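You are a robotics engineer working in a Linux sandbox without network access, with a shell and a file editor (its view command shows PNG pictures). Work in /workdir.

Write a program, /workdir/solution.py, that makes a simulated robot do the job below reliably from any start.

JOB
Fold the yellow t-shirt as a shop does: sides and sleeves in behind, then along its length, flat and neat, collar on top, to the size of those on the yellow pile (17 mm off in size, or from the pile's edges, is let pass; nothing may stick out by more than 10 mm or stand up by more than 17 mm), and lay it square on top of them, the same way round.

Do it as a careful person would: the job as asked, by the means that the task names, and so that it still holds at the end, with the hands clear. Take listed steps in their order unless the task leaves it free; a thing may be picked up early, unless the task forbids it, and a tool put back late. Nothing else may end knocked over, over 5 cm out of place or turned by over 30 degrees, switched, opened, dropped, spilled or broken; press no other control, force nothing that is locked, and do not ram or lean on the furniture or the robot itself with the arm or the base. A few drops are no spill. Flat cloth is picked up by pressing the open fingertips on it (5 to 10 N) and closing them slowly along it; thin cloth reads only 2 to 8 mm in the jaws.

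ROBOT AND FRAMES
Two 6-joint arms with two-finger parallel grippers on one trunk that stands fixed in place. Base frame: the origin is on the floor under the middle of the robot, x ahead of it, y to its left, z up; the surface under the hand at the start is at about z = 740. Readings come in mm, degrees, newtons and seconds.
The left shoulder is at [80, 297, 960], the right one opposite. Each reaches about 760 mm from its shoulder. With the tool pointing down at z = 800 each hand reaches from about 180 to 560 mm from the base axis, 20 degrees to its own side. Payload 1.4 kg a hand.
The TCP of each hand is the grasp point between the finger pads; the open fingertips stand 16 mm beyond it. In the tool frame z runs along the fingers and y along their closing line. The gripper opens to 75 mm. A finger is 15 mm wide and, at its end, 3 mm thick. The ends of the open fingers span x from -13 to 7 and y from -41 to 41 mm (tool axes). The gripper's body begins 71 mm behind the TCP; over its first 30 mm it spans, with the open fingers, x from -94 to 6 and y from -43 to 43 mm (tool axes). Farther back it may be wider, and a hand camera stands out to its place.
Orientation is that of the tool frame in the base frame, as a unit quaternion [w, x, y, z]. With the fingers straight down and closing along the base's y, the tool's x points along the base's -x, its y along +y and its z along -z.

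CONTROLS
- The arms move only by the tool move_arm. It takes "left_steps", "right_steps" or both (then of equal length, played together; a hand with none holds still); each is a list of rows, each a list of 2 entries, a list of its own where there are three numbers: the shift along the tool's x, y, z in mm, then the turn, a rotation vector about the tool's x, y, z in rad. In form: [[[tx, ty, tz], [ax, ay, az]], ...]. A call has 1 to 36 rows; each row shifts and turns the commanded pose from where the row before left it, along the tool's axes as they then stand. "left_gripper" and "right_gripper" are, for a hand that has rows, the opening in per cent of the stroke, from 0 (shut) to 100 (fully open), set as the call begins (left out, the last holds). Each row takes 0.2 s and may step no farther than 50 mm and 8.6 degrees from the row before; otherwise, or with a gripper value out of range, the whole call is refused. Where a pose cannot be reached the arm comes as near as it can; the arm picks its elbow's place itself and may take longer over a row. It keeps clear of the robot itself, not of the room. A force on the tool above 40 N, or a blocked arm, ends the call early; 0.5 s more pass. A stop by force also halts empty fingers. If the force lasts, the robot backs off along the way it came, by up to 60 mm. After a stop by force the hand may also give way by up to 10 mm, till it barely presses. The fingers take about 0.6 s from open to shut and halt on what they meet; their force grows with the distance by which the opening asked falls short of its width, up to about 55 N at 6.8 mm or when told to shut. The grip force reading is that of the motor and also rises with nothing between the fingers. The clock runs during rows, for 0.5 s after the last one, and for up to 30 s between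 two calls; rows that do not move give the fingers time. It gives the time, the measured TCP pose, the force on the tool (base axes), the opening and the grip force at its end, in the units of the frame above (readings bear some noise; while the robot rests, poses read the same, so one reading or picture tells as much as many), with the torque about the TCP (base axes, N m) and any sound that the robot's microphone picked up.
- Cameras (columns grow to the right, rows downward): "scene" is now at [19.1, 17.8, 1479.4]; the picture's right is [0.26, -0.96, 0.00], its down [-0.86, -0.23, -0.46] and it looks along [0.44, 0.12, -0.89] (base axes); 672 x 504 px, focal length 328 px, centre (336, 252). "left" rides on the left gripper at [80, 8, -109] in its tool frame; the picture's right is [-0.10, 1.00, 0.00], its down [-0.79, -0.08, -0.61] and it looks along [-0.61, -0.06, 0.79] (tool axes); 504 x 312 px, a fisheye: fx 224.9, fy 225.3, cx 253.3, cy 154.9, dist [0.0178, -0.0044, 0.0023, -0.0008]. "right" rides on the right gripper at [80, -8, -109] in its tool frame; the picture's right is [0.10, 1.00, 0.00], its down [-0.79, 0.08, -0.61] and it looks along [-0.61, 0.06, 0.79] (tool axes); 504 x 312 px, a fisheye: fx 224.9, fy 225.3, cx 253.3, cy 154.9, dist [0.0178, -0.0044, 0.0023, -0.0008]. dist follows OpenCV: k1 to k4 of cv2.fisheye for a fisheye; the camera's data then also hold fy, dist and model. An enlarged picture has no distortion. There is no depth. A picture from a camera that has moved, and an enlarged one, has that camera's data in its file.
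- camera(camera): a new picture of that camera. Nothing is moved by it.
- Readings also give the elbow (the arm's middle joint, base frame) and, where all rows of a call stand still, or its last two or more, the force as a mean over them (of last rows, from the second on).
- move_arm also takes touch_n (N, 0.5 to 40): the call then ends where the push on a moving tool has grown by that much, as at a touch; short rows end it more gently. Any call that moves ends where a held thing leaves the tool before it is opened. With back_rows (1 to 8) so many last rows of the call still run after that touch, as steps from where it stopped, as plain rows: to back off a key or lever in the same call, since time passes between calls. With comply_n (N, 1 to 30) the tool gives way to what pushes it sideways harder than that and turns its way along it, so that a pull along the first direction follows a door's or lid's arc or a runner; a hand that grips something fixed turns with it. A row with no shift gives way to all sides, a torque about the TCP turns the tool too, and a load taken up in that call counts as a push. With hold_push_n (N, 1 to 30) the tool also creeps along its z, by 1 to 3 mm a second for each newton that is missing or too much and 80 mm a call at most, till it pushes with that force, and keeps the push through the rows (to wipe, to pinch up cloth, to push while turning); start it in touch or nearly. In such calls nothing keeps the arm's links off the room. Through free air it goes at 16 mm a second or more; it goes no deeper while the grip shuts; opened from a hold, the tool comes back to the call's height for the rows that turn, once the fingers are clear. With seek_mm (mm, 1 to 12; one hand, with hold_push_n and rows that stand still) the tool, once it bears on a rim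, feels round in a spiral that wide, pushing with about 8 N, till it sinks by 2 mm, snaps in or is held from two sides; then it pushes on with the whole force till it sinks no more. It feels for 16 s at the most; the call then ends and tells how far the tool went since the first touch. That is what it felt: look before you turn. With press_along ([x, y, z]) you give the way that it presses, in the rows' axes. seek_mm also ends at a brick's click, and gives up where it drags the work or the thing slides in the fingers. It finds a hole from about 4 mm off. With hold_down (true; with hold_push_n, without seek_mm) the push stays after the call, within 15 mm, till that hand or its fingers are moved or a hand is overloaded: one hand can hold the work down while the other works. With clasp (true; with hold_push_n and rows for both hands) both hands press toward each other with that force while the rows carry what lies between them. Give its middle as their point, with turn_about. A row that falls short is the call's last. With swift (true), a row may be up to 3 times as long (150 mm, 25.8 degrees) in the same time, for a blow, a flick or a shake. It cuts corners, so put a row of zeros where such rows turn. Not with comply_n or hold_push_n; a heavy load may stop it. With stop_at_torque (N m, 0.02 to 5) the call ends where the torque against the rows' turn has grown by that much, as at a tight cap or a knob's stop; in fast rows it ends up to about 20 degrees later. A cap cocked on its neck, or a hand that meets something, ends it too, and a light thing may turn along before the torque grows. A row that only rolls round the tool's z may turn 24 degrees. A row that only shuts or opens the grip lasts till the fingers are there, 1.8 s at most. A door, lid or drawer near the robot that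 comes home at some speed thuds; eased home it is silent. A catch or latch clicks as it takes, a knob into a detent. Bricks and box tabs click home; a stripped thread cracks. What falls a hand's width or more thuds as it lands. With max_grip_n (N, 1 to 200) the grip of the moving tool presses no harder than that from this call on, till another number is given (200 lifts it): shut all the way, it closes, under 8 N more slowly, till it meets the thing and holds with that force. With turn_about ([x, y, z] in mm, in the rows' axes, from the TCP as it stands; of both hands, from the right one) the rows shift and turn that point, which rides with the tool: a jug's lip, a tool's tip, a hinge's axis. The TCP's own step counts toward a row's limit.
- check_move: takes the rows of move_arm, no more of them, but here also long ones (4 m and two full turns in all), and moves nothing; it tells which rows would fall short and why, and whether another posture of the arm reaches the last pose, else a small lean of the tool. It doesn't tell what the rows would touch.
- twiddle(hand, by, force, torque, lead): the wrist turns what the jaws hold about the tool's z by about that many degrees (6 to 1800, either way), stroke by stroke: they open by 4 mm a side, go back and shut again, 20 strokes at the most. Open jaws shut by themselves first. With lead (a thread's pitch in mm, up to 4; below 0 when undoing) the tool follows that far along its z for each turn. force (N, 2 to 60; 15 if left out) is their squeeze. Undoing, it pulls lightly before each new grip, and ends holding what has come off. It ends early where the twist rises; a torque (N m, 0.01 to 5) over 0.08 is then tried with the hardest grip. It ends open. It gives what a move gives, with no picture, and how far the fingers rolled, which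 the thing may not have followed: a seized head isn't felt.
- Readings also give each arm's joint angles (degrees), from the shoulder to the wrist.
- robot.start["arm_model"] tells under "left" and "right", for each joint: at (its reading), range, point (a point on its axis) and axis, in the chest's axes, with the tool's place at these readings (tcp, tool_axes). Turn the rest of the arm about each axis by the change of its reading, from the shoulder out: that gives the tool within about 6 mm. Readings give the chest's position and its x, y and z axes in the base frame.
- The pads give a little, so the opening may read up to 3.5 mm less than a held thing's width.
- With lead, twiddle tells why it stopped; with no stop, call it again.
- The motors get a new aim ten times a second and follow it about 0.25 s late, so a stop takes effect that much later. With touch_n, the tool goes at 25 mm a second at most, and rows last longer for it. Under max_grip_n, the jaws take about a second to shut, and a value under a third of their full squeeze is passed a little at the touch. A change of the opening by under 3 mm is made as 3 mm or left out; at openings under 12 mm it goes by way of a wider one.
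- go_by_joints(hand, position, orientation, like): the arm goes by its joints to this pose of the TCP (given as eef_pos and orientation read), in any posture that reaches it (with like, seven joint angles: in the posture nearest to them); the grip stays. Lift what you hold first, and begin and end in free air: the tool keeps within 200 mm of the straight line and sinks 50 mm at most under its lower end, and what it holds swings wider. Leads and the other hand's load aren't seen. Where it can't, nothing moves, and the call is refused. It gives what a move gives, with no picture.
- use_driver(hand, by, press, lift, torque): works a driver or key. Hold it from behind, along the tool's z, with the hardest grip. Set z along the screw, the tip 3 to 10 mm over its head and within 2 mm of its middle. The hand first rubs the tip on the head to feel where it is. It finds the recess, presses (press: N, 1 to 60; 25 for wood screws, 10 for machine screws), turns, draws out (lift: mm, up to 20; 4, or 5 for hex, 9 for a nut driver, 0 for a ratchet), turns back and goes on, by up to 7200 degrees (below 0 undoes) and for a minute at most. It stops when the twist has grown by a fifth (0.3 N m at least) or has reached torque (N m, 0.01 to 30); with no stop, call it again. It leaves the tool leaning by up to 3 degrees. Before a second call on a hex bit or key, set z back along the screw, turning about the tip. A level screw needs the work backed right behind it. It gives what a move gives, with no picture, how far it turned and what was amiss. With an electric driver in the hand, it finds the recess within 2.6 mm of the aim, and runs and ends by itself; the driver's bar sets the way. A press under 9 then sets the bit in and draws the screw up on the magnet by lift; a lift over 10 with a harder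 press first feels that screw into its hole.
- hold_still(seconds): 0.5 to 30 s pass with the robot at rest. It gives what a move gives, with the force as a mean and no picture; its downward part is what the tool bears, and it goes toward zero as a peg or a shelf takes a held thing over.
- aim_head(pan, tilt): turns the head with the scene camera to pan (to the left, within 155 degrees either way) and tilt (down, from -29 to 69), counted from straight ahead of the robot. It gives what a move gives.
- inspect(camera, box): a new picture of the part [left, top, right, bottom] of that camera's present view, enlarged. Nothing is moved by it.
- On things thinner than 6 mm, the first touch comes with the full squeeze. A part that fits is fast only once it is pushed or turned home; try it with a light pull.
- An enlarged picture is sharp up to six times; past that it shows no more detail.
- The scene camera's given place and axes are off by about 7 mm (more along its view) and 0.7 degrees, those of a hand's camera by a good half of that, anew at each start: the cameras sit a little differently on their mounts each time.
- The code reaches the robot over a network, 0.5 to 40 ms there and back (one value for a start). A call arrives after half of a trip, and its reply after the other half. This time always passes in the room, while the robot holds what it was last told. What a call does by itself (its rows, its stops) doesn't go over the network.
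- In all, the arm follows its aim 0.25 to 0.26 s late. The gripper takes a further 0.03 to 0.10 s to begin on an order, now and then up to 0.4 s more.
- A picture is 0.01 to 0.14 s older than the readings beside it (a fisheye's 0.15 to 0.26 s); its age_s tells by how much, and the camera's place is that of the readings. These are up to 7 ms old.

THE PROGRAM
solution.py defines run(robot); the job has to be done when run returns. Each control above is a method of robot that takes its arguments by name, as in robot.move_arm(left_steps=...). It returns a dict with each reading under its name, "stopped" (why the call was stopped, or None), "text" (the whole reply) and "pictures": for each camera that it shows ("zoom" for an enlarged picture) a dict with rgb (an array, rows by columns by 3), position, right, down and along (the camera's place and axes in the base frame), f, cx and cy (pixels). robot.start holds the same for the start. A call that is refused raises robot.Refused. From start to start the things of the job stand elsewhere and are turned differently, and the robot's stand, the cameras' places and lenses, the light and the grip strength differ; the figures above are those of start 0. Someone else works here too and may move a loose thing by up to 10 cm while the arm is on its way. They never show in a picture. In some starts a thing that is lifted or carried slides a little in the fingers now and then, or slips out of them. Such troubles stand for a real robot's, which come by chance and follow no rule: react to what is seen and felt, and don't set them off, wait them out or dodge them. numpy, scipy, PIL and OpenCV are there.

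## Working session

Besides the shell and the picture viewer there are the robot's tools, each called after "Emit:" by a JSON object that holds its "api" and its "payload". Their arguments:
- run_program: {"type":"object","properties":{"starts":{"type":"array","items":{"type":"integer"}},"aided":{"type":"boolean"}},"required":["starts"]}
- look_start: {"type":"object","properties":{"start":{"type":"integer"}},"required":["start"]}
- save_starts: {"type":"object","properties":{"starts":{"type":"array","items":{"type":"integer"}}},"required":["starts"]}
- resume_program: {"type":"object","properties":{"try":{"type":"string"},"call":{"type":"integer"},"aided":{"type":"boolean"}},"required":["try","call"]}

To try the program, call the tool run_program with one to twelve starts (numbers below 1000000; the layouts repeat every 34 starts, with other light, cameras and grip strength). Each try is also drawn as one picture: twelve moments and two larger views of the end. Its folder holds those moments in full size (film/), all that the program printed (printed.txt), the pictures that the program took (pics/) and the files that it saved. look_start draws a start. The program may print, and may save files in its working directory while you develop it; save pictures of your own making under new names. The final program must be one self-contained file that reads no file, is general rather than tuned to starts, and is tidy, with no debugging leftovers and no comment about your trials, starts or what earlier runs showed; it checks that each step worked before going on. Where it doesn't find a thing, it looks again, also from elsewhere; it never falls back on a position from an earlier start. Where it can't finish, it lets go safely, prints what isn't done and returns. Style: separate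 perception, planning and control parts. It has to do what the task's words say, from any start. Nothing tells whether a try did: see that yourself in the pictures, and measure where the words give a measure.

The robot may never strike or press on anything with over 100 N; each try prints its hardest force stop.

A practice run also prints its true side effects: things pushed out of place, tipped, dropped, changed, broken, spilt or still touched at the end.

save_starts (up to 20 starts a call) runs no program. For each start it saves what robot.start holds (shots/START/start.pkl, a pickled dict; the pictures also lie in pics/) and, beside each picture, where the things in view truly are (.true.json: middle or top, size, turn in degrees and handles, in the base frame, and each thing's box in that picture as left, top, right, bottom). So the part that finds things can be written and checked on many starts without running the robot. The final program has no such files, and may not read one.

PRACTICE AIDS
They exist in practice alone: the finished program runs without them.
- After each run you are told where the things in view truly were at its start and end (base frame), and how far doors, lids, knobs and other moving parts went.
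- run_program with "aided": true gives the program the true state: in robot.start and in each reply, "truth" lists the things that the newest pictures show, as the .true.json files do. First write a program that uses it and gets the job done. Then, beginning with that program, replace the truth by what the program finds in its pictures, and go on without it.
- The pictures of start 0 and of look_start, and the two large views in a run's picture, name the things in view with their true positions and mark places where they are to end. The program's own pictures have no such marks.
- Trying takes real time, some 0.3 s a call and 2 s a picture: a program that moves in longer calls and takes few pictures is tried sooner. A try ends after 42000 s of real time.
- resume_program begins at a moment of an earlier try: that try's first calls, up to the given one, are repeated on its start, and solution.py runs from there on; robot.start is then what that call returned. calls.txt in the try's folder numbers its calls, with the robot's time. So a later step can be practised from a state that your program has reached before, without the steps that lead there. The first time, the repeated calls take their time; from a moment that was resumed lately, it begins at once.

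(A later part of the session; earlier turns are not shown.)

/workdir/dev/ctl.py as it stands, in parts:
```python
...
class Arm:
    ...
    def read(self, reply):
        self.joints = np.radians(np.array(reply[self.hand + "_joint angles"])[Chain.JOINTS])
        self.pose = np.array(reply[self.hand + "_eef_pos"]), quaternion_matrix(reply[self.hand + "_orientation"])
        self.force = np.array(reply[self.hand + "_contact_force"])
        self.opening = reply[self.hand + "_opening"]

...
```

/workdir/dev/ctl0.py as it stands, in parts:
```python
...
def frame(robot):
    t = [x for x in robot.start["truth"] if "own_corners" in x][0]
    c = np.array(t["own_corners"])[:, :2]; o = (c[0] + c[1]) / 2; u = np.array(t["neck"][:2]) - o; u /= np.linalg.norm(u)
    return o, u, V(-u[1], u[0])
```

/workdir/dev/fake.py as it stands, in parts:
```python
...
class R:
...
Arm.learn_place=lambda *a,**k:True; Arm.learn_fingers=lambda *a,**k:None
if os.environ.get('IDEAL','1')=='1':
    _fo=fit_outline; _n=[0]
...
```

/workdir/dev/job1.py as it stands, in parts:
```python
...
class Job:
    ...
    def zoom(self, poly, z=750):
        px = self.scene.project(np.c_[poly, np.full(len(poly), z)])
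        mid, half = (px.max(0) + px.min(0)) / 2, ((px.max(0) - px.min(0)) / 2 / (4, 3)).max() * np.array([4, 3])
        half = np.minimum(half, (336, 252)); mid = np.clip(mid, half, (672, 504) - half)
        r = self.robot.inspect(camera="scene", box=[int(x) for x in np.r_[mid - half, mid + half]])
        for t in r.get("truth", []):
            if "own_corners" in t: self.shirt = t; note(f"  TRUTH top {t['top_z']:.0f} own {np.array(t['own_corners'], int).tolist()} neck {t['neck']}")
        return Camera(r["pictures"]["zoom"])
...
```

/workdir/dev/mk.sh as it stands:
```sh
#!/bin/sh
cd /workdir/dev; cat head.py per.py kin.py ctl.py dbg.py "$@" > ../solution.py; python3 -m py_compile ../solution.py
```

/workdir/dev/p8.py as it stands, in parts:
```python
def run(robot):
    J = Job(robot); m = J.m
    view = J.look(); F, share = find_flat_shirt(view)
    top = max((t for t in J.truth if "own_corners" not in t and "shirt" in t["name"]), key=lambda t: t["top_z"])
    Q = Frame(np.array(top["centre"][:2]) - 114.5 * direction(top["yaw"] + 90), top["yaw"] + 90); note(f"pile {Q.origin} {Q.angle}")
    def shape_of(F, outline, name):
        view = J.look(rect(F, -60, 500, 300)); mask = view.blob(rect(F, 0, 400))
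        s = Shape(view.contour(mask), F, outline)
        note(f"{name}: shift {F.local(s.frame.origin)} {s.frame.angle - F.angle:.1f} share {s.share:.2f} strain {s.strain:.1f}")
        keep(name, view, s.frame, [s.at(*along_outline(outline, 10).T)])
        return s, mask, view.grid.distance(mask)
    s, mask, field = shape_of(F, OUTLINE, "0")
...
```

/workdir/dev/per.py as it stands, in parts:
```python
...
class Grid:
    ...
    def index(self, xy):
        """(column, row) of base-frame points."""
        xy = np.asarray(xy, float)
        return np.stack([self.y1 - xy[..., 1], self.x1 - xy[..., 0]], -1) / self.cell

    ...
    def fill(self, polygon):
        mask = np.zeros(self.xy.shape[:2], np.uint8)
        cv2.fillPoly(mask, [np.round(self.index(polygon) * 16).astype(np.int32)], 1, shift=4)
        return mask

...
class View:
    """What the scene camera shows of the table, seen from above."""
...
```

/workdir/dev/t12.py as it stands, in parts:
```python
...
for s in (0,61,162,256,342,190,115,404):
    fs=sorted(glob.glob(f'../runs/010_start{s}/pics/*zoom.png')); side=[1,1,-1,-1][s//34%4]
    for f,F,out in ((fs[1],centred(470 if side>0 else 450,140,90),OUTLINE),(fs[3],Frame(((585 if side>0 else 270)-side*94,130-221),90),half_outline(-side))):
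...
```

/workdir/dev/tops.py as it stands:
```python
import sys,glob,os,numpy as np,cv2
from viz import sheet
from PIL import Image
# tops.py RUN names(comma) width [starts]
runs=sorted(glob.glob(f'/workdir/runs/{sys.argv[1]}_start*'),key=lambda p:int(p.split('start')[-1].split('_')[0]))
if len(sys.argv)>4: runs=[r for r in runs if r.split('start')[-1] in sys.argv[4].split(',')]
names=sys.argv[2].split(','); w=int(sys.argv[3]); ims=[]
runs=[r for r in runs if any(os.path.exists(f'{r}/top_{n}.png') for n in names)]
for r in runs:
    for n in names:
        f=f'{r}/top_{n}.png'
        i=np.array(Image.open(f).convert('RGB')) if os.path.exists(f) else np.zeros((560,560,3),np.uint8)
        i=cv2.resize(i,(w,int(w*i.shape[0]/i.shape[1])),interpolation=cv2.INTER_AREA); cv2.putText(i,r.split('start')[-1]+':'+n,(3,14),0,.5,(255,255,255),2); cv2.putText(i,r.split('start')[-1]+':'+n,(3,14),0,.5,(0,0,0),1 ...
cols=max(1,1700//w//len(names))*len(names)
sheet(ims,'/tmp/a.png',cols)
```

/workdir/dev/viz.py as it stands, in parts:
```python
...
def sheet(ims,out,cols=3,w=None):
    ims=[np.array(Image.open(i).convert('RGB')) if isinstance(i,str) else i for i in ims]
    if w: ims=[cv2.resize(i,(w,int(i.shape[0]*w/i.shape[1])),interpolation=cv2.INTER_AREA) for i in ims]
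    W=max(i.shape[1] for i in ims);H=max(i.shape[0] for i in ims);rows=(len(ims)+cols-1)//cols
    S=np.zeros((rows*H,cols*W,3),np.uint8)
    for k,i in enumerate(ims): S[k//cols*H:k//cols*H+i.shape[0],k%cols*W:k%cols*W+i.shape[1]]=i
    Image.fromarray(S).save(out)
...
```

```bash
cd /workdir/dev; sed -i 's/key=lambda t: t\["top_z"\]/key=lambda t: t["centre"][2]/; /note(f"5: corners/d' p8.py; sed -i 's/note(f"  TRUTH top {t\[.top_z.\]:.0f} own .*$/note(f"  TRUTH { {k: v for k, v in t.items() if k not in (chr(98)+chr(111)+chr(120), chr(110)+chr(97)+chr(109)+chr(101))} }".replace(".0", ""))/' job1.py; grep -n TRUTH job1.py
python3 - <<'E'
s=open('fake.py').read()
s=s[:s.index("if os.environ.get('IDEAL'")]+'''
_n=[0]; _S=Shape
class Shape:
    share=1.;strain=0.
    def __init__(self,edge,frame,outline): self.frame=frame
    def at(self,u,v): return self.frame.at(u,v)
def side_edge(view,mask,frame,side,r): u=np.arange(*r,dtype=float); return u,np.full(len(u),90.*side)
def end_edge(view,mask,frame,end,r): v=np.arange(*r,dtype=float); return v,np.full(len(v),432. if end>0 else 0.)
def fit_box(view,mask,frame): return frame,229,189
View.blob=lambda self,near,z=None: self.grid.fill(near)>0
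run(R())
'''
open('fake.py','w').write(s)
E
./mk.sh job1.py p8.py; cat > /tmp/fk.sh <<'E'
#!/bin/sh
cd /workdir/dev
for s in "$@"; do echo "== $s"; python3 fake.py $s 2>&1 | tail -3; grep -E "hard|heading |travel|SHORT|drag" /tmp/fake_start$s/log.txt | grep -vE " 7[012][0-9]\.\]| 6[0-9][0-9]\.\]" | cut -c1-200; done
E
/tmp/fk.sh 0 35 70 105
```

```text
23:            if "own_corners" in t: self.shirt = t; note(f"  TRUTH { {k: v for k, v in t.items() if k not in (chr(98)+chr(111)+chr(120), chr(110)+chr(97)+chr(109)+chr(101))} }".replace(".0", ""))
== 0
  hold left (30, 135) heading -40.0
  hold right (362, -165) heading 20.0
  drag path [[533.0, 136.0], [538.0, 30.0], [503.0, -99.0], [464.0, -206.0], [382.0, -343.0], [299.0, -480.0]] predicted angle error 3.1
  heading 20.0 pull -34
== 35
  hold left (30, 135) heading 80.0
  hold right (362, -165) heading 20.0
  drag path [[533.0, 136.0], [569.0, -5.0], [569.0, -176.0], [518.0, -293.0], [396.0, -396.0], [273.0, -499.0]] predicted angle error 5.6
  heading 20.0 pull -34
== 70
  hold left (30, 135) heading 0.0
  hold right (325, -205) heading 20.000000000000004
  drag path [[533.0, 136.0], [587.0, 16.0], [623.0, -127.0], [575.0, -217.0], [431.0, -287.0], [287.0, -357.0]] predicted angle error 9.6
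  heading 20.0 pull -34
== 105
  hold left (30, 135) heading 60.00000000000001
  hold right (362, -165) heading 20.0
  drag path [[533.0, 136.0], [559.0, 14.0], [550.0, -134.0], [504.0, -242.0], [391.0, -355.0], [277.0, -468.0]] predicted angle error 5.1
  heading 20.0 pull -34
```

```bash
cd /workdir/dev; /tmp/fk.sh 39 76 113 150 187 224 261 298 335 371 376 | grep -vE "hold|heading"
```

```text
== 39
  drag path [[533.0, 136.0], [602.0, -72.0], [623.0, -321.0], [548.0, -456.0], [398.0, -514.0], [249.0, -571.0]] predicted angle error 7.2
== 76
  drag path [[533.0, 136.0], [572.0, 17.0], [586.0, -126.0], [542.0, -228.0], [418.0, -328.0], [294.0, -429.0]] predicted angle error 6.7
== 113
    ~~~^^^^^
  File "<string>", line 1030, in run
ValueError: max() iterable argument is empty
== 150
  drag path [[533.0, 136.0], [533.0, 20.0], [480.0, -120.0], [416.0, -222.0], [297.0, -329.0], [178.0, -436.0]] predicted angle error 4.1
== 187
  drag path [[533.0, 136.0], [534.0, -5.0], [481.0, -177.0], [444.0, -310.0], [382.0, -457.0], [319.0, -604.0]] predicted angle error 1.6
== 224
  drag path [[533.0, 136.0], [635.0, -8.0], [735.0, -173.0], [701.0, -273.0], [554.0, -336.0], [406.0, -398.0]] predicted angle error 12.1
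== 261
  drag path [[533.0, 136.0], [558.0, 27.0], [553.0, -106.0], [506.0, -203.0], [385.0, -308.0], [264.0, -412.0]] predicted angle error 6.0
== 298
  drag path [[533.0, 136.0], [527.0, 38.0], [473.0, -80.0], [422.0, -179.0], [325.0, -306.0], [229.0, -434.0]] predicted angle error 3.2
== 335
  drag path [[533.0, 136.0], [564.0, -20.0], [548.0, -210.0], [486.0, -334.0], [360.0, -433.0], [234.0, -531.0]] predicted angle error 5.0
== 371
  drag path [[533.0, 136.0], [534.0, -2.0], [482.0, -169.0], [443.0, -299.0], [376.0, -443.0], [308.0, -588.0]] predicted angle error 1.8
== 376
  drag path [[533.0, 136.0], [587.0, 16.0], [623.0, -127.0], [575.0, -217.0], [431.0, -287.0], [287.0, -357.0]] predicted angle error 9.6
```

Emit:
{"api": "run_program", "payload": {"starts": [0,39,76,113,150,187,224,261,298,335,371,376], "aided": true}}

```text
start 0: the program ran to its end; ended at 174 s after 82 calls; force stops 0; side effects: none; picture: runs/011_start0/film.png
truly, at the start (base frame, mm): yellow t-shirt middle [487.0, 161.0, 742.0], its own corners (two of the hem, then the upper outer ends) [[270.0, 345.0, 742.0], [243.0, 13.0, 742.0], [581.0, -100.0, 743.0], [621.0, 403.0, 743.0]], the middle of its top edge [689.0, 145.0, 742.0], 100% lying open; folded yellow t-shirt middle [367.0, -370.0, 771.0], turned -70.0 degrees; folded yellow t-shirt middle [375.0, -361.0, 750.0], turned -72.0 degrees
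truly, at the end (base frame, mm): yellow t-shirt middle [355.0, -281.0, 775.0], its own corners (two of the hem, then the upper outer ends) [[299.0, -132.0, 756.0], [310.0, -101.0, 747.0], [403.0, -392.0, 796.0], [294.0, -374.0, 812.0]], the middle of its top edge [465.0, -360.0, 783.0], 45% lying open; folded yellow t-shirt middle [367.0, -370.0, 771.0], turned -70.0 degrees; folded yellow t-shirt middle [375.0, -361.0, 750.0], turned -72.0 degrees

start 39: the program ran to its end; ended at 160 s after 73 calls; force stops 2, the hardest at 40 N; side effects: none; picture: runs/011_start39/film.png
truly, at the start (base frame, mm): yellow t-shirt middle [453.0, -51.0, 742.0], its own corners (two of the hem, then the upper outer ends) [[182.0, 38.0, 742.0], [282.0, -280.0, 742.0], [637.0, -257.0, 742.0], [486.0, 224.0, 743.0]], the middle of its top edge [646.0, 10.0, 742.0], 100% lying open; folded yellow t-shirt middle [370.0, -526.0, 771.0], turned -108.0 degrees; folded yellow t-shirt middle [379.0, -524.0, 750.0], turned -110.0 degrees
truly, at the end (base frame, mm): yellow t-shirt middle [342.0, -490.0, 794.0], its own corners (two of the hem, then the upper outer ends) [[377.0, -486.0, 788.0], [364.0, -527.0, 787.0], [418.0, -443.0, 812.0], [382.0, -462.0, 791.0]], the middle of its top edge [350.0, -483.0, 810.0], 25% lying open; folded yellow t-shirt middle [370.0, -526.0, 771.0], turned -108.0 degrees; folded yellow t-shirt middle [379.0, -524.0, 750.0], turned -110.0 degrees

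start 76: the program ran to its end; ended at 150 s after 70 calls; force stops 0; side effects: none; picture: runs/011_start76/film.png
truly, at the start (base frame, mm): yellow t-shirt middle [516.0, 96.0, 742.0], its own corners (two of the hem, then the upper outer ends) [[279.0, 254.0, 742.0], [291.0, -78.0, 742.0], [640.0, -151.0, 743.0], [621.0, 353.0, 743.0]], the middle of its top edge [719.0, 104.0, 742.0], 100% lying open; folded yellow t-shirt middle [396.0, -349.0, 771.0], turned -90.0 degrees; folded yellow t-shirt middle [406.0, -346.0, 750.0], turned -92.0 degrees
truly, at the end (base frame, mm): yellow t-shirt middle [336.0, -342.0, 796.0], its own corners (two of the hem, then the upper outer ends) [[417.0, -302.0, 794.0], [414.0, -325.0, 787.0], [371.0, -320.0, 818.0], [363.0, -354.0, 791.0]], the middle of its top edge [404.0, -258.0, 799.0], 18% lying open; folded yellow t-shirt middle [408.0, -341.0, 771.0], turned -91.0 degrees

start 113: the program ran to its end; ended at 182 s after 83 calls; force stops 1, the hardest at 40 N; side effects: none; picture: runs/011_start113/film.png
truly, at the start (base frame, mm): yellow t-shirt middle [481.0, 33.0, 742.0], its own corners (two of the hem, then the upper outer ends) [[203.0, 99.0, 742.0], [330.0, -209.0, 742.0], [683.0, -156.0, 743.0], [490.0, 310.0, 743.0]], the middle of its top edge [668.0, 111.0, 742.0], 100% lying open; folded yellow t-shirt middle [409.0, -442.0, 771.0], turned -107.0 degrees; folded yellow t-shirt middle [418.0, -441.0, 750.0], turned -109.0 degrees
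truly, at the end (base frame, mm): yellow t-shirt middle [459.0, 234.0, 757.0], its own corners (two of the hem, then the upper outer ends) [[390.0, 237.0, 746.0], [455.0, 251.0, 747.0], [419.0, 301.0, 752.0], [482.0, 311.0, 741.0]], the middle of its top edge [425.0, 364.0, 749.0], 23% lying open; folded yellow t-shirt middle [409.0, -442.0, 771.0], turned -107.0 degrees; folded yellow t-shirt middle [418.0, -441.0, 750.0], turned -109.0 degrees

start 150: the program ran to its end; ended at 161 s after 71 calls; force stops 0; side effects: paw tee is still touched; picture: runs/011_start150/film.png
truly, at the start (base frame, mm): yellow t-shirt middle [483.0, 10.0, 742.0], its own corners (two of the hem, then the upper outer ends) [[292.0, 222.0, 742.0], [221.0, -104.0, 742.0], [541.0, -261.0, 743.0], [649.0, 232.0, 743.0]], the middle of its top edge [681.0, -33.0, 742.0], 100% lying open; folded yellow t-shirt middle [275.0, -351.0, 771.0], turned -87.0 degrees; folded yellow t-shirt middle [286.0, -346.0, 750.0], turned -90.0 degrees
truly, at the end (base frame, mm): yellow t-shirt middle [240.0, -338.0, 796.0], its own corners (two of the hem, then the upper outer ends) [[257.0, -304.0, 789.0], [218.0, -349.0, 791.0], [289.0, -259.0, 789.0], [326.0, -283.0, 790.0]], the middle of its top edge [358.0, -272.0, 784.0], 26% lying open; folded yellow t-shirt middle [275.0, -351.0, 771.0], turned -87.0 degrees; folded yellow t-shirt middle [286.0, -346.0, 750.0], turned -90.0 degrees

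start 187: the program ran to its end; ended at 157 s after 75 calls; force stops 1, the hardest at 43 N; side effects: none; picture: runs/011_start187/film.png
truly, at the start (base frame, mm): yellow t-shirt middle [470.0, -78.0, 742.0], its own corners (two of the hem, then the upper outer ends) [[292.0, 145.0, 742.0], [202.0, -176.0, 742.0], [513.0, -352.0, 743.0], [648.0, 135.0, 743.0]], the middle of its top edge [665.0, -132.0, 742.0], 100% lying open; folded yellow t-shirt middle [371.0, -486.0, 771.0], turned -62.0 degrees; folded yellow t-shirt middle [377.0, -481.0, 750.0], turned -65.0 degrees
truly, at the end (base frame, mm): yellow t-shirt middle [356.0, -488.0, 793.0], its own corners (two of the hem, then the upper outer ends) [[345.0, -410.0, 789.0], [360.0, -475.0, 786.0], [364.0, -397.0, 794.0], [449.0, -475.0, 787.0]], the middle of its top edge [449.0, -397.0, 783.0], 31% lying open; folded yellow t-shirt middle [371.0, -486.0, 771.0], turned -62.0 degrees; folded yellow t-shirt middle [377.0, -481.0, 750.0], turned -65.0 degrees

start 224: the program crashed; ended at 6 s after 3 calls; force stops 0; side effects: none; picture: runs/011_start224/film.png
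truly, at the start (base frame, mm): yellow t-shirt middle [522.0, 41.0, 742.0], its own corners (two of the hem, then the upper outer ends) [[256.0, 145.0, 742.0], [339.0, -178.0, 742.0], [695.0, -176.0, 743.0], [571.0, 313.0, 743.0]], the middle of its top edge [719.0, 91.0, 742.0], 100% lying open; folded yellow t-shirt middle [526.0, -349.0, 771.0], turned -106.0 degrees; folded yellow t-shirt middle [536.0, -349.0, 750.0], turned -109.0 degrees
truly, at the end (base frame, mm): yellow t-shirt middle [522.0, 41.0, 742.0], its own corners (two of the hem, then the upper outer ends) [[256.0, 145.0, 742.0], [339.0, -178.0, 742.0], [695.0, -176.0, 743.0], [571.0, 313.0, 743.0]], the middle of its top edge [719.0, 91.0, 742.0], 100% lying open
Traceback (most recent call last):
  File "solution.py", line 1030, in run
    top = max((t for t in J.truth if "own_corners" not in t and "shirt" in t["name"]), key=lambda t: t["centre"][2])
ValueError: max() iterable argument is empty

start 261: the program ran to its end; ended at 156 s after 73 calls; force stops 0; side effects: none; picture: runs/011_start261/film.png
truly, at the start (base frame, mm): yellow t-shirt middle [449.0, 26.0, 742.0], its own corners (two of the hem, then the upper outer ends) [[205.0, 174.0, 742.0], [231.0, -158.0, 742.0], [583.0, -216.0, 743.0], [543.0, 287.0, 743.0]], the middle of its top edge [651.0, 42.0, 742.0], 100% lying open; folded yellow t-shirt middle [363.0, -329.0, 771.0], turned -88.0 degrees; folded yellow t-shirt middle [373.0, -324.0, 750.0], turned -91.0 degrees
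truly, at the end (base frame, mm): yellow t-shirt middle [315.0, -297.0, 793.0], its own corners (two of the hem, then the upper outer ends) [[338.0, -274.0, 791.0], [351.0, -308.0, 788.0], [339.0, -219.0, 764.0], [326.0, -283.0, 797.0]], the middle of its top edge [421.0, -231.0, 760.0], 26% lying open; folded yellow t-shirt middle [363.0, -329.0, 771.0], turned -88.0 degrees; folded yellow t-shirt middle [373.0, -324.0, 750.0], turned -91.0 degrees

start 298: the program ran to its end; ended at 157 s after 70 calls; force stops 0; side effects: none; picture: runs/011_start298/film.png
truly, at the start (base frame, mm): yellow t-shirt middle [425.0, 43.0, 742.0], its own corners (two of the hem, then the upper outer ends) [[193.0, 208.0, 742.0], [195.0, -125.0, 742.0], [541.0, -208.0, 743.0], [538.0, 296.0, 743.0]], the middle of its top edge [628.0, 44.0, 742.0], 100% lying open; folded yellow t-shirt middle [308.0, -332.0, 771.0], turned -76.0 degrees; folded yellow t-shirt middle [318.0, -320.0, 750.0], turned -79.0 degrees
truly, at the end (base frame, mm): yellow t-shirt middle [275.0, -339.0, 797.0], its own corners (two of the hem, then the upper outer ends) [[361.0, -287.0, 790.0], [343.0, -335.0, 786.0], [376.0, -297.0, 792.0], [244.0, -334.0, 787.0]], the middle of its top edge [362.0, -310.0, 800.0], 24% lying open; folded yellow t-shirt middle [308.0, -333.0, 771.0], turned -76.0 degrees; folded yellow t-shirt middle [318.0, -320.0, 750.0], turned -79.0 degrees

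start 335: the program ran to its end; ended at 154 s after 73 calls; force stops 0; side effects: none; picture: runs/011_start335/film.png
truly, at the start (base frame, mm): yellow t-shirt middle [451.0, 68.0, 742.0], its own corners (two of the hem, then the upper outer ends) [[236.0, 256.0, 742.0], [205.0, -76.0, 742.0], [542.0, -193.0, 743.0], [589.0, 309.0, 743.0]], the middle of its top edge [653.0, 50.0, 742.0], 100% lying open; folded yellow t-shirt middle [337.0, -453.0, 771.0], turned -91.0 degrees; folded yellow t-shirt middle [347.0, -452.0, 750.0], turned -94.0 degrees
truly, at the end (base frame, mm): yellow t-shirt middle [302.0, -402.0, 781.0], its own corners (two of the hem, then the upper outer ends) [[284.0, -381.0, 799.0], [280.0, -434.0, 791.0], [360.0, -320.0, 747.0], [396.0, -344.0, 741.0]], the middle of its top edge [437.0, -346.0, 752.0], 35% lying open; folded yellow t-shirt middle [337.0, -453.0, 771.0], turned -91.0 degrees; folded yellow t-shirt middle [347.0, -452.0, 750.0], turned -94.0 degrees

start 371: the program ran to its end; ended at 152 s after 73 calls; force stops 0; side effects: none; picture: runs/011_start371/film.png
truly, at the start (base frame, mm): yellow t-shirt middle [469.0, 13.0, 742.0], its own corners (two of the hem, then the upper outer ends) [[221.0, 153.0, 742.0], [257.0, -178.0, 742.0], [611.0, -225.0, 743.0], [555.0, 276.0, 743.0]], the middle of its top edge [671.0, 35.0, 742.0], 100% lying open; folded yellow t-shirt middle [364.0, -472.0, 771.0], turned -64.0 degrees; folded yellow t-shirt middle [371.0, -467.0, 750.0], turned -67.0 degrees
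truly, at the end (base frame, mm): yellow t-shirt middle [316.0, -456.0, 788.0], its own corners (two of the hem, then the upper outer ends) [[317.0, -396.0, 762.0], [325.0, -438.0, 787.0], [331.0, -370.0, 757.0], [351.0, -424.0, 783.0]], the middle of its top edge [391.0, -345.0, 745.0], 26% lying open; folded yellow t-shirt middle [357.0, -522.0, 771.0], turned -51.0 degrees; folded yellow t-shirt middle [369.0, -473.0, 750.0], turned -66.0 degrees

start 376: the program crashed; ended at 5 s after 3 calls; force stops 0; side effects: none; picture: runs/011_start376/film.png
truly, at the start (base frame, mm): yellow t-shirt middle [530.0, 106.0, 742.0], its own corners (two of the hem, then the upper outer ends) [[266.0, 215.0, 742.0], [343.0, -109.0, 742.0], [700.0, -113.0, 743.0], [584.0, 378.0, 743.0]], the middle of its top edge [727.0, 153.0, 742.0], 100% lying open; folded yellow t-shirt middle [404.0, -302.0, 771.0], turned -103.0 degrees; folded yellow t-shirt middle [414.0, -303.0, 750.0], turned -106.0 degrees
truly, at the end (base frame, mm): yellow t-shirt middle [530.0, 106.0, 742.0], its own corners (two of the hem, then the upper outer ends) [[266.0, 215.0, 742.0], [343.0, -109.0, 742.0], [700.0, -113.0, 743.0], [584.0, 378.0, 743.0]], the middle of its top edge [727.0, 153.0, 742.0], 100% lying open
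Traceback (most recent call last):
  File "solution.py", line 1030, in run
    top = max((t for t in J.truth if "own_corners" not in t and "shirt" in t["name"]), key=lambda t: t["centre"][2])
ValueError: max() iterable argument is empty
```

```bash
cd /workdir/dev; python3 tops.py 011 2,3,4,5 210
```

```text
(no output)
```

View /tmp/a.png

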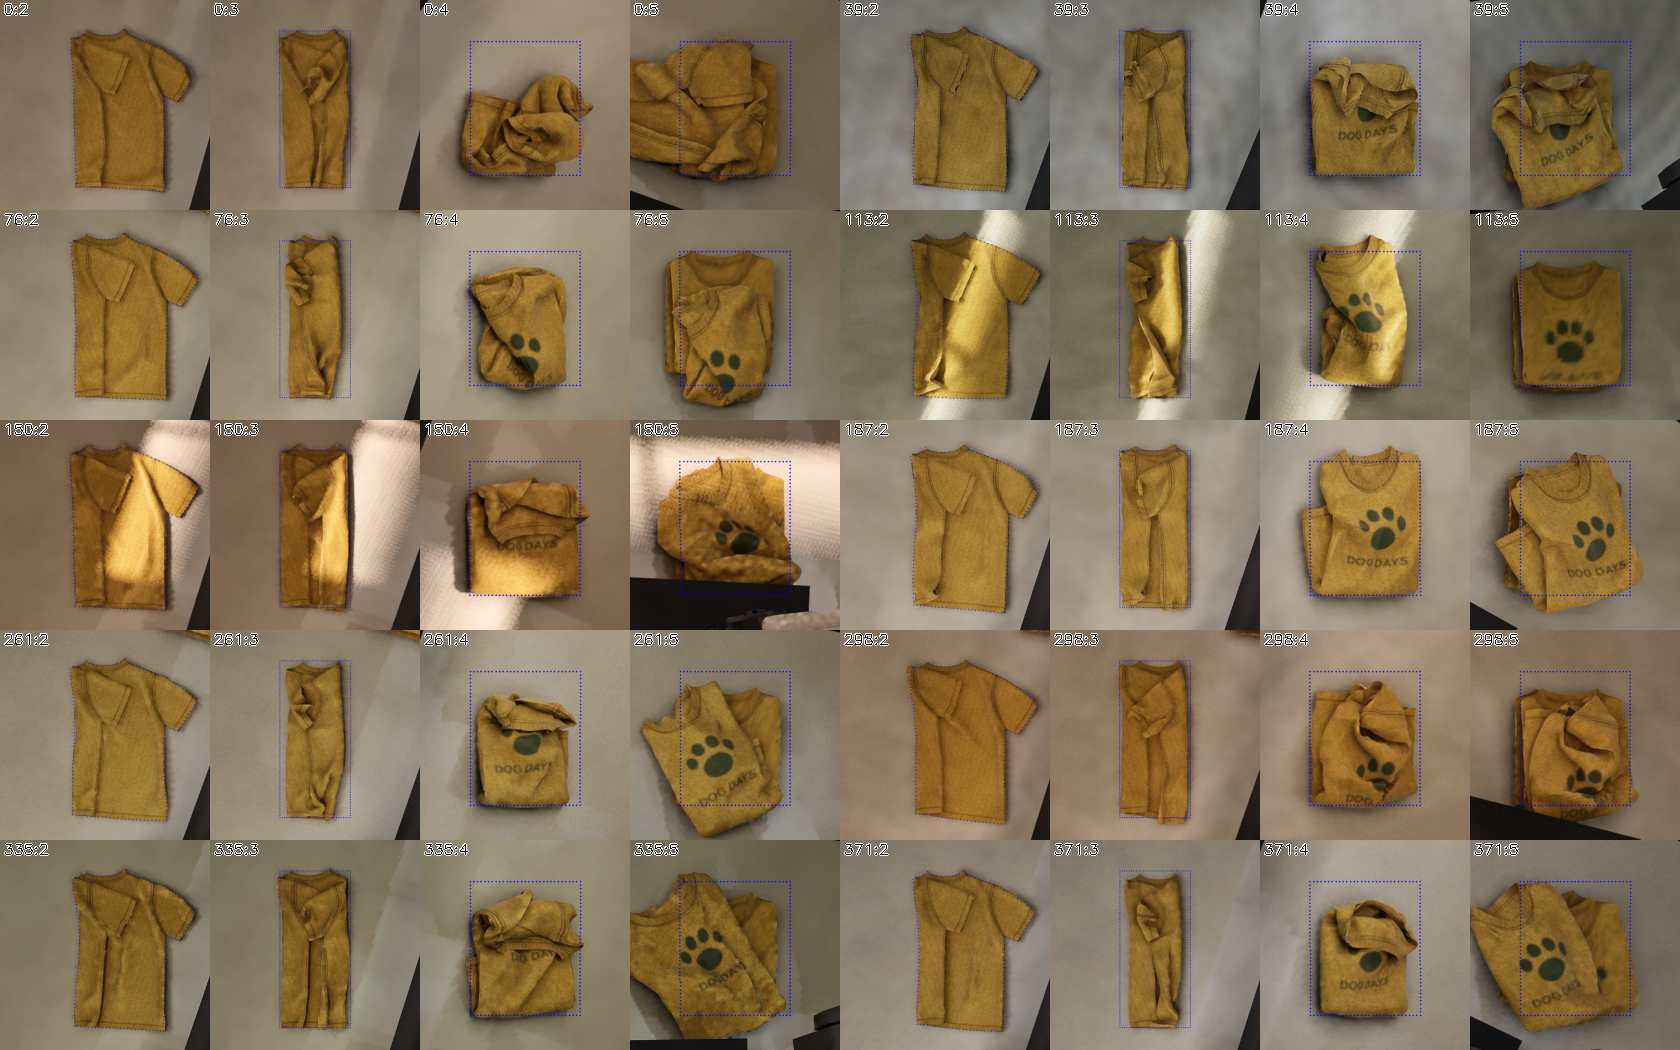

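```bash
cd /workdir/runs; for s in 0 39 76 113 150 187 261 298 335 371; do echo "== $s"; grep -E "^[0-9]:|STOP|SHORT|MISSED|far edge|hard|got" 011_start$s/log.txt | sed 's/array//g' | cut -c1-230; done; ls 011_start39/pics | tr '\n' ' '
```

```text
== 0
0: shift [3.1 0.5] -0.2 share 1.00 strain 0.2
1: shift [ 30.8 -17.3] 1.6 share 0.86 strain 1.4
2: shift [-5.9 13. ] -1.0 share 0.98 strain 0.5
  far edge [80. 79. 81. 82. 84. 85. 82. 87. 92. 92.]
  got {'left': ([   4.8, -124.3]), 'right': ([ 291. , -202.3])}
3: shift [-1.  -1.8] -0.6 left [76. 76. 80. 81. 84. 85. 82. 88. 93. 91.] right [-75. -75. -75. -83. -89. -90. -87. -88. -84. -77.] collar 418.0
  MISSED ['right']
  MISSED ['right']
  MISSED ['right']
  got {'left': ([384. ,  81.5]), 'right': ([384.4, -72.5])}
4: shift [ 47.7 -44.7] 21.3 size 137 204
  hard goal miss 133 gap 292 r [547. 238. 770.] q [48. 82. 33.  4. 95.  6.]
  hard goal miss 1229 gap 299 r [547. 238. 742.] q [47. 86. 33.  4. 97. 36.]
  hard goal miss 1256 gap 301 r [537. 228. 728.] q [47. 86. 33.  9. 97. 44.]
  hard goal miss 323 gap 295 r [547. 238. 762.] q [48. 83. 33.  4. 93.  7.]
== 39
0: shift [-1.4 -1. ] 0.1 share 1.00 strain 0.2
1: shift [15.9 -1.8] -3.3 share 0.69 strain 0.6
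2: shift [3.9 4.9] 2.9 share 1.00 strain 0.7
  far edge [86. 85. 86. 84. 83. 79. 75. 83. 89. 93.]
  STOP stopped in row 5 (left hand): the force on the tool passed its limit at 40 N (the readings are from after the stop); the commanded pose is now the measured one
  STOP stopped in row 1 (left hand): the force on the tool passed its limit at 40 N (the readings are from after the stop); the commanded pose is now the measured one
  got {'left': ([   4. , -144.9]), 'right': ([ 305.8, -232.1])}
3: shift [ -3.  -24.4] 2.9 left [85. 84. 87. 85. 84. 82. 78. 80. 78. 78.] right [-84. -90. -89. -83. -81. -78. -78. -82. -82. -76.] collar 423.04999999999995
  hard goal miss 90 gap 31 l [594. -45. 770.] q [33. 74. 34. 40. 86.  6.] r [474. -98. 770.] q [  9.  39. 112.   2.  38. -62.]
  hard goal miss 113 gap 31 l [594. -45. 742.] q [32. 77. 34. 37. 82.  4.] r [474. -98. 742.] q [ 14.  40. 113.  -0.  51. -58.]
  hard goal miss 119 gap 31 l [586. -40. 728.] q [31. 79. 34. 38. 78.  1.] r [474. -98. 728.] q [ 17.  42. 112.   1.  57. -61.]
  got {'left': ([393. ,  74.4]), 'right': ([386.7, -61.1])}
  hard goal miss 31 gap 36 l [602. -45. 793.] q [27. 76. 34. 34. 65.  6.] r [475. -92. 792.] q [ 12.  39. 100.  26.  43. -75.]
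  hard goal miss 30 gap 37 l [587. -10. 861.] q [26. 65. 34. 51. 72. 12.] r [461. -57. 857.] q [ 33.  27.  98.  36.  82. -84.]
  hard goal miss 21 gap 37 l [561.  54. 908.] q [22. 56. 37. 64. 73.  2.] r [435.   4. 904.] q [ 39.  28.  84.  48.  80. -75.]
4: shift [27.   1.3] -2.6 size 192 177
== 76
0: shift [-5.8 -0.4] 0.0 share 1.00 strain 0.2
1: shift [13.8  0.5] -1.6 share 0.99 strain 0.9
2: shift [-1.  20.7] 1.3 share 1.00 strain 0.5
  far edge [81. 81. 81. 80. 78. 82. 82. 84. 89. 91.]
  got {'left': ([  18.2, -154.1]), 'right': ([ 306.8, -235.6])}
3: shift [2.  9.6] -0.0 left [66. 67. 67. 66. 64. 64. 63. 77. 71. 68.] right [-45. -53. -61. -69. -70. -72. -69. -65. -61. -58.] collar 428.04999999999995
  got {'right': ([390.6,  12.9])}
4: shift [11.5 -3.3] -4.3 size 200 144
== 113
0: shift [-5.8  0.3] -0.1 share 1.00 strain 0.2
1: shift [  2.8 -15.2] 2.0 share 0.91 strain 1.8
2: shift [-8.1 24.8] 0.8 share 0.98 strain 0.9
  far edge [83. 86. 86. 83. 77. 70. 68. 80. 86. 90.]
  got {'left': ([  24.4, -149.3]), 'right': ([ 320.2, -236.5])}
3: shift [-3.  12.4] -2.5 left [62. 66. 67. 66. 60. 52. 60. 75. 73. 70.] right [-58. -64. -62. -70. -74. -73. -71. -67. -63. -61.] collar 430.0
  hard goal miss 150 gap 38 l [588. -51. 770.] q [31. 75. 34. 39. 75. -9.] r [489. -80. 770.] q [ 30.  35. 113.  -5. 100.  12.]
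  STOP stopped in row 3 (left hand): the force on the tool passed its limit at 40 N (the readings are from after the stop); the commanded pose is now the measured one
  hard goal miss 153 gap 38 l [588. -51. 742.] q [31. 77. 35. 35. 75. -9.] r [489. -80. 742.] q [ 30.  39. 114. -10. 100.  12.]
  hard goal miss 175 gap 38 l [581. -46. 728.] q [32. 79. 35. 37. 76. -8.] r [488. -81. 728.] q [ 30.  41. 115. -14. 100.  12.]
  got {'left': ([400.1,  56.5]), 'right': ([391.2, -43.3])}
4: shift [35.7 -2.5] 4.8 size 242 138
  hard goal miss 34 gap 293 r [550. 197. 742.] q [46. 81. 34. 17. 92.  2.]
  hard goal miss 114 gap 294 r [541. 188. 728.] q [46. 82. 34. 21. 91.  3.]
  MISSED ['right']
  hard goal miss 34 gap 293 r [550. 197. 742.] q [46. 81. 34. 17. 92.  2.]
  hard goal miss 114 gap 294 r [541. 188. 728.] q [46. 82. 34. 21. 91.  3.]
  MISSED ['right']
  hard goal miss 34 gap 293 r [550. 197. 742.] q [46. 81. 34. 17. 92.  2.]
  hard goal miss 114 gap 294 r [541. 188. 728.] q [46. 82. 34. 21. 91.  3.]
  MISSED ['right']
== 150
0: shift [-3.9  0.3] -0.1 share 1.00 strain 0.2
1: shift [18.9 -9.4] 0.7 share 1.00 strain 1.0
2: shift [-1.1 15.2] 0.5 share 1.00 strain 0.4
  far edge [80. 82. 84. 83. 84. 86. 87. 88. 95. 93.]
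  got {'left': ([   5.1, -132.3]), 'right': ([ 311.5, -218.3])}
3: shift [ -1.  -14.5] 2.0 left [89. 90. 90. 89. 89. 88. 88. 87. 92. 89.] right [-79. -84. -87. -93. -92. -91. -89. -89. -89. -87.] collar 432.0
  hard goal miss 26 gap 33 l [606. -52. 770.] q [ 29.  69.  50.  21.  71. -17.] r [ 464. -105.  770.] q [ 14.  45.  91.  42.  48. -92.]
  hard goal miss 94 gap 34 l [606. -52. 742.] q [ 29.  78.  36.  30.  72. -18.] r [ 464. -105.  742.] q [ 13.  50.  91.  38.  45. -92.]
  hard goal miss 29 gap 32 l [597. -47. 728.] q [ 29.  75.  45.  24.  72. -17.] r [ 464. -105.  728.] q [ 15.  49.  94.  32.  50. -88.]
  got {'left': ([403.8,  84.4]), 'right': ([392.8, -51.7])}
  hard goal miss 32 gap 37 l [615. -54. 794.] q [27. 75. 35. 30. 72. 12.] r [483. -89. 791.] q [ 26.  38.  94.  34.  75. -92.]
  hard goal miss 25 gap 37 l [602. -17. 862.] q [25. 66. 34. 45. 71.  5.] r [471. -55. 856.] q [ 30.  33.  88.  44.  73. -86.]
4: shift [59.8  7.8] 0.7 size 192 187
  hard goal miss 16 gap 536 r [ 159. -453.  840.] q [-63.  37. 105.  78.  87.  -1.]
== 187
0: shift [-7.3 -0.8] 0.1 share 1.00 strain 0.2
1: shift [37.   9.9] -3.2 share 0.99 strain 0.8
2: shift [-3.   7.8] -0.2 share 0.98 strain 0.7
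  far edge [82. 87. 87. 83. 81. 76. 77. 81. 87. 90.]
  STOP stopped in row 5 (left hand): the force on the tool passed its limit at 43 N (the readings are from after the stop); the commanded pose is now the measured one
  got {'left': ([   0.1, -133.6]), 'right': ([ 309.9, -221.1])}
3: shift [ -4.  -13.3] 0.6 left [85. 90. 90. 87. 85. 80. 83. 85. 89. 89.] right [-85. -88. -89. -87. -86. -84. -84. -84. -85. -84.] collar 431.04999999999995
  MISSED ['right']
  got {'right': ([389.6,  12.9])}
4: shift [16.4 -2.3] -3.4 size 243 195
== 261
0: shift [3.9 0.5] -0.1 share 1.00 strain 0.1
1: shift [ 16.3 -20.9] 1.5 share 0.65 strain 1.0
2: shift [-0.2  1. ] 2.8 share 1.00 strain 0.7
  far edge [88. 89. 88. 88. 84. 78. 82. 79. 92. 91.]
  got {'left': ([  17. , -156.1]), 'right': ([ 301.4, -228.8])}
3: shift [1.  5.1] -0.9 left [73. 74. 74. 75. 75. 69. 69. 65. 75. 53.] right [-50. -58. -68. -76. -78. -78. -74. -71. -67. -68.] collar 408.04999999999995
  hard goal miss 60 gap 32 l [583. -38. 770.] q [ 28.  75.  34.  41.  69. -20.] r [474. -78. 770.] q [ 18.  46.  90.  32.  49. -84.]
  hard goal miss 65 gap 32 l [583. -38. 742.] q [ 27.  78.  34.  38.  68. -22.] r [474. -78. 742.] q [ 18.  49.  91.  28.  50. -84.]
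  hard goal miss 69 gap 31 l [576. -34. 728.] q [ 28.  79.  34.  39.  71. -19.] r [474. -78. 728.] q [ 19.  50.  94.  22.  52. -80.]
  got {'left': ([365.4,  57. ]), 'right': ([369.4, -47.6])}
  hard goal miss 28 gap 35 l [578. -30. 791.] q [ 24.  75.  36.  37.  55. -14.] r [481. -67. 791.] q [ 19.  37. 106.  12.  51. -88.]
  hard goal miss 26 gap 36 l [567.   4. 854.] q [ 22.  66.  37.  51.  56. -23.] r [469. -33. 856.] q [ 25.  27. 107.  12.  55. -79.]
  hard goal miss 24 gap 36 l [546.  65. 899.] q [ 17.  58.  39.  65.  60. -21.] r [448.  29. 902.] q [ 36.  26.  95.  25.  66. -76.]
  hard goal miss 17 gap 37 l [520. 140. 917.] q [ 12.  49.  47.  72.  67. -22.] r [421. 106. 920.] q [ 44.  30.  88.  21.  67. -55.]
4: shift [40.5  5.6] -0.4 size 184 152
  hard goal miss 63 gap 289 r [510. 192. 728.] q [48. 81. 34. 22. 92.  3.]
== 298
0: shift [3.1 1.5] -0.2 share 1.00 strain 0.1
1: shift [20.8 -5.7] -3.1 share 0.70 strain 0.7
2: shift [-8.6 18.9] 0.1 share 0.99 strain 0.7
  far edge [ 81.  80.  79.  80.  79.  78.  81.  86. 101. 102.]
  got {'left': ([  -4.8, -130.7]), 'right': ([ 289.6, -219.4])}
3: shift [ -0.  -15.1] 1.8 left [59. 89. 85. 85. 84. 82. 84. 83. 94. 95.] right [-81. -86. -85. -86. -86. -86. -84. -84. -80. -70.] collar 413.0
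  got {'right': ([377.3,   8.5])}
4: shift [-8.9  5. ] -0.3 size 196 173
== 335
0: shift [1.9 0.3] -0.1 share 1.00 strain 0.2
1: shift [ 15.6 -13. ] 2.1 share 0.79 strain 1.0
2: shift [-0.3 12.9] 1.9 share 0.99 strain 0.9
  far edge [84. 83. 78. 75. 72. 71. 68. 70. 85. 84.]
  got {'left': ([   3.8, -132.3]), 'right': ([ 301.8, -213.4])}
3: shift [ -1.  -11.6] -1.5 left [87. 88. 87. 86. 84. 84. 83. 84. 96. 96.] right [-84. -81. -83. -90. -91. -91. -85. -84. -81. -77.] collar 420.0
  got {'left': ([387.2,  86.1]), 'right': ([380.6, -71.2])}
4: shift [ 55.2 -15. ] 0.6 size 196 174
  hard goal miss 75 gap 293 r [529. 208. 742.] q [47. 82. 34. 16. 92.  2.]
  hard goal miss 187 gap 293 r [521. 199. 728.] q [47. 82. 33. 19. 91.  3.]
== 371
0: shift [6.1 0.2] -0.0 share 1.00 strain 0.2
1: shift [  6.9 -16.9] 3.0 share 0.77 strain 1.3
2: shift [-2.9  9.2] 1.9 share 1.00 strain 0.7
  far edge [73. 76. 73. 71. 71. 69. 70. 76. 85. 83.]
  got {'left': ([  16.5, -144.7]), 'right': ([ 302. , -224.1])}
3: shift [4. 3.] -0.8 left [63. 67. 66. 66. 65. 66. 61. 71. 78. 52.] right [-59. -55. -63. -69. -73. -72. -71. -69. -64. -59.] collar 404.04999999999995
  hard goal miss 52 gap 32 l [582. -36. 770.] q [31. 74. 34. 41. 83.  3.] r [476. -73. 770.] q [ 14.  46.  96.  20.  38. -76.]
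  hard goal miss 74 gap 30 l [582. -36. 742.] q [31. 77. 34. 39. 81.  2.] r [476. -73. 742.] q [ 17.  47.  98.  13.  48. -68.]
  hard goal miss 106 gap 28 l [575. -31. 728.] q [30. 79. 34. 39. 78. -0.] r [476. -73. 728.] q [ 19.  48.  98.  13.  55. -68.]
  hard goal miss 147 gap 26 r [476. -73. 723.] q [ 20.  48.  99.  14.  55. -81.]
  got {'left': ([366.6,  59.8]), 'right': ([360.3, -56.1])}
  hard goal miss 23 gap 38 l [583. -31. 792.] q [28. 73. 34. 42. 73.  6.] r [471. -61. 790.] q [ 19.  41.  96.  23.  48. -73.]
  hard goal miss 20 gap 38 l [572.   4. 857.] q [25. 64. 35. 53. 74.  2.] r [460. -27. 854.] q [ 24.  33.  94.  28.  52. -67.]
  hard goal miss 16 gap 38 l [551.  67. 903.] q [21. 56. 38. 65. 75. -4.] r [440.  33. 898.] q [ 33.  30.  87.  31.  59. -57.]
4: shift [31.7  4. ] 3.4 size 190 146
  hard goal miss 22 gap 301 r [523. 201. 742.] q [47. 81. 34. 18. 92.  3.]
  hard goal miss 100 gap 302 r [515. 192. 728.] q [47. 82. 34. 21. 91.  3.]
000_left.json 000_left.png 000_right.json 000_right.png 000_scene.json 000_scene.png 004_scene.json 004_scene.png 006_zoom.json 006_zoom.png 009_left.json 009_left.png 010_right.json 010_right.png 021_zoom.json 021_zoom.png 024_left.json 024_left.png 025_right.json 025_right.png 031_zoom.json 031_zoom.png 038_zoom.json 038_zoom.png 041_left.json 041_left.png 042_right.json 042_right.png 055_zoom.json 055_zoom.png 058_left.json 058_left.png 059_right.json 059_right.png 066_zoom.json 066_zoom.png 068_zoom.json 068_zoom.png 075_zoom.json 075_zoom.png 079_right.json 079_right.png 085_zoom.json 085_zoom.png 087_zoom.json 087_zoom.png 089_zoom.json 089_zoom.png 094_zoom.json 094_zoom.png 
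```

```bash
cd /workdir/dev; cat > zs.py <<'E'
import sys,glob,numpy as np,cv2
from viz import sheet
from PIL import Image
# zs.py RUN starts indices width cols [pattern]
ims=[];w=int(sys.argv[4]);pat=sys.argv[6] if len(sys.argv)>6 else 'pics/*zoom.png'
for s in sys.argv[2].split(','):
    fs=sorted(glob.glob(f'/workdir/runs/{sys.argv[1]}_start{s}*/{pat}'))
    for k in sys.argv[3].split(','):
        i=np.array(Image.open(fs[int(k)]).convert('RGB')); i=cv2.resize(i,(w,w*i.shape[0]//i.shape[1]),interpolation=cv2.INTER_AREA)
        cv2.putText(i,f'{s}:{k}',(3,14),0,.5,(255,255,255),2); cv2.putText(i,f'{s}:{k}',(3,14),0,.5,(0,0,0),1); ims.append(i)
sheet(ims,'/tmp/a.png',int(sys.argv[5]))
E
python3 zs.py 011 39,261,187,298 4,5,6,7 420 4
```

```text
(no output)
```

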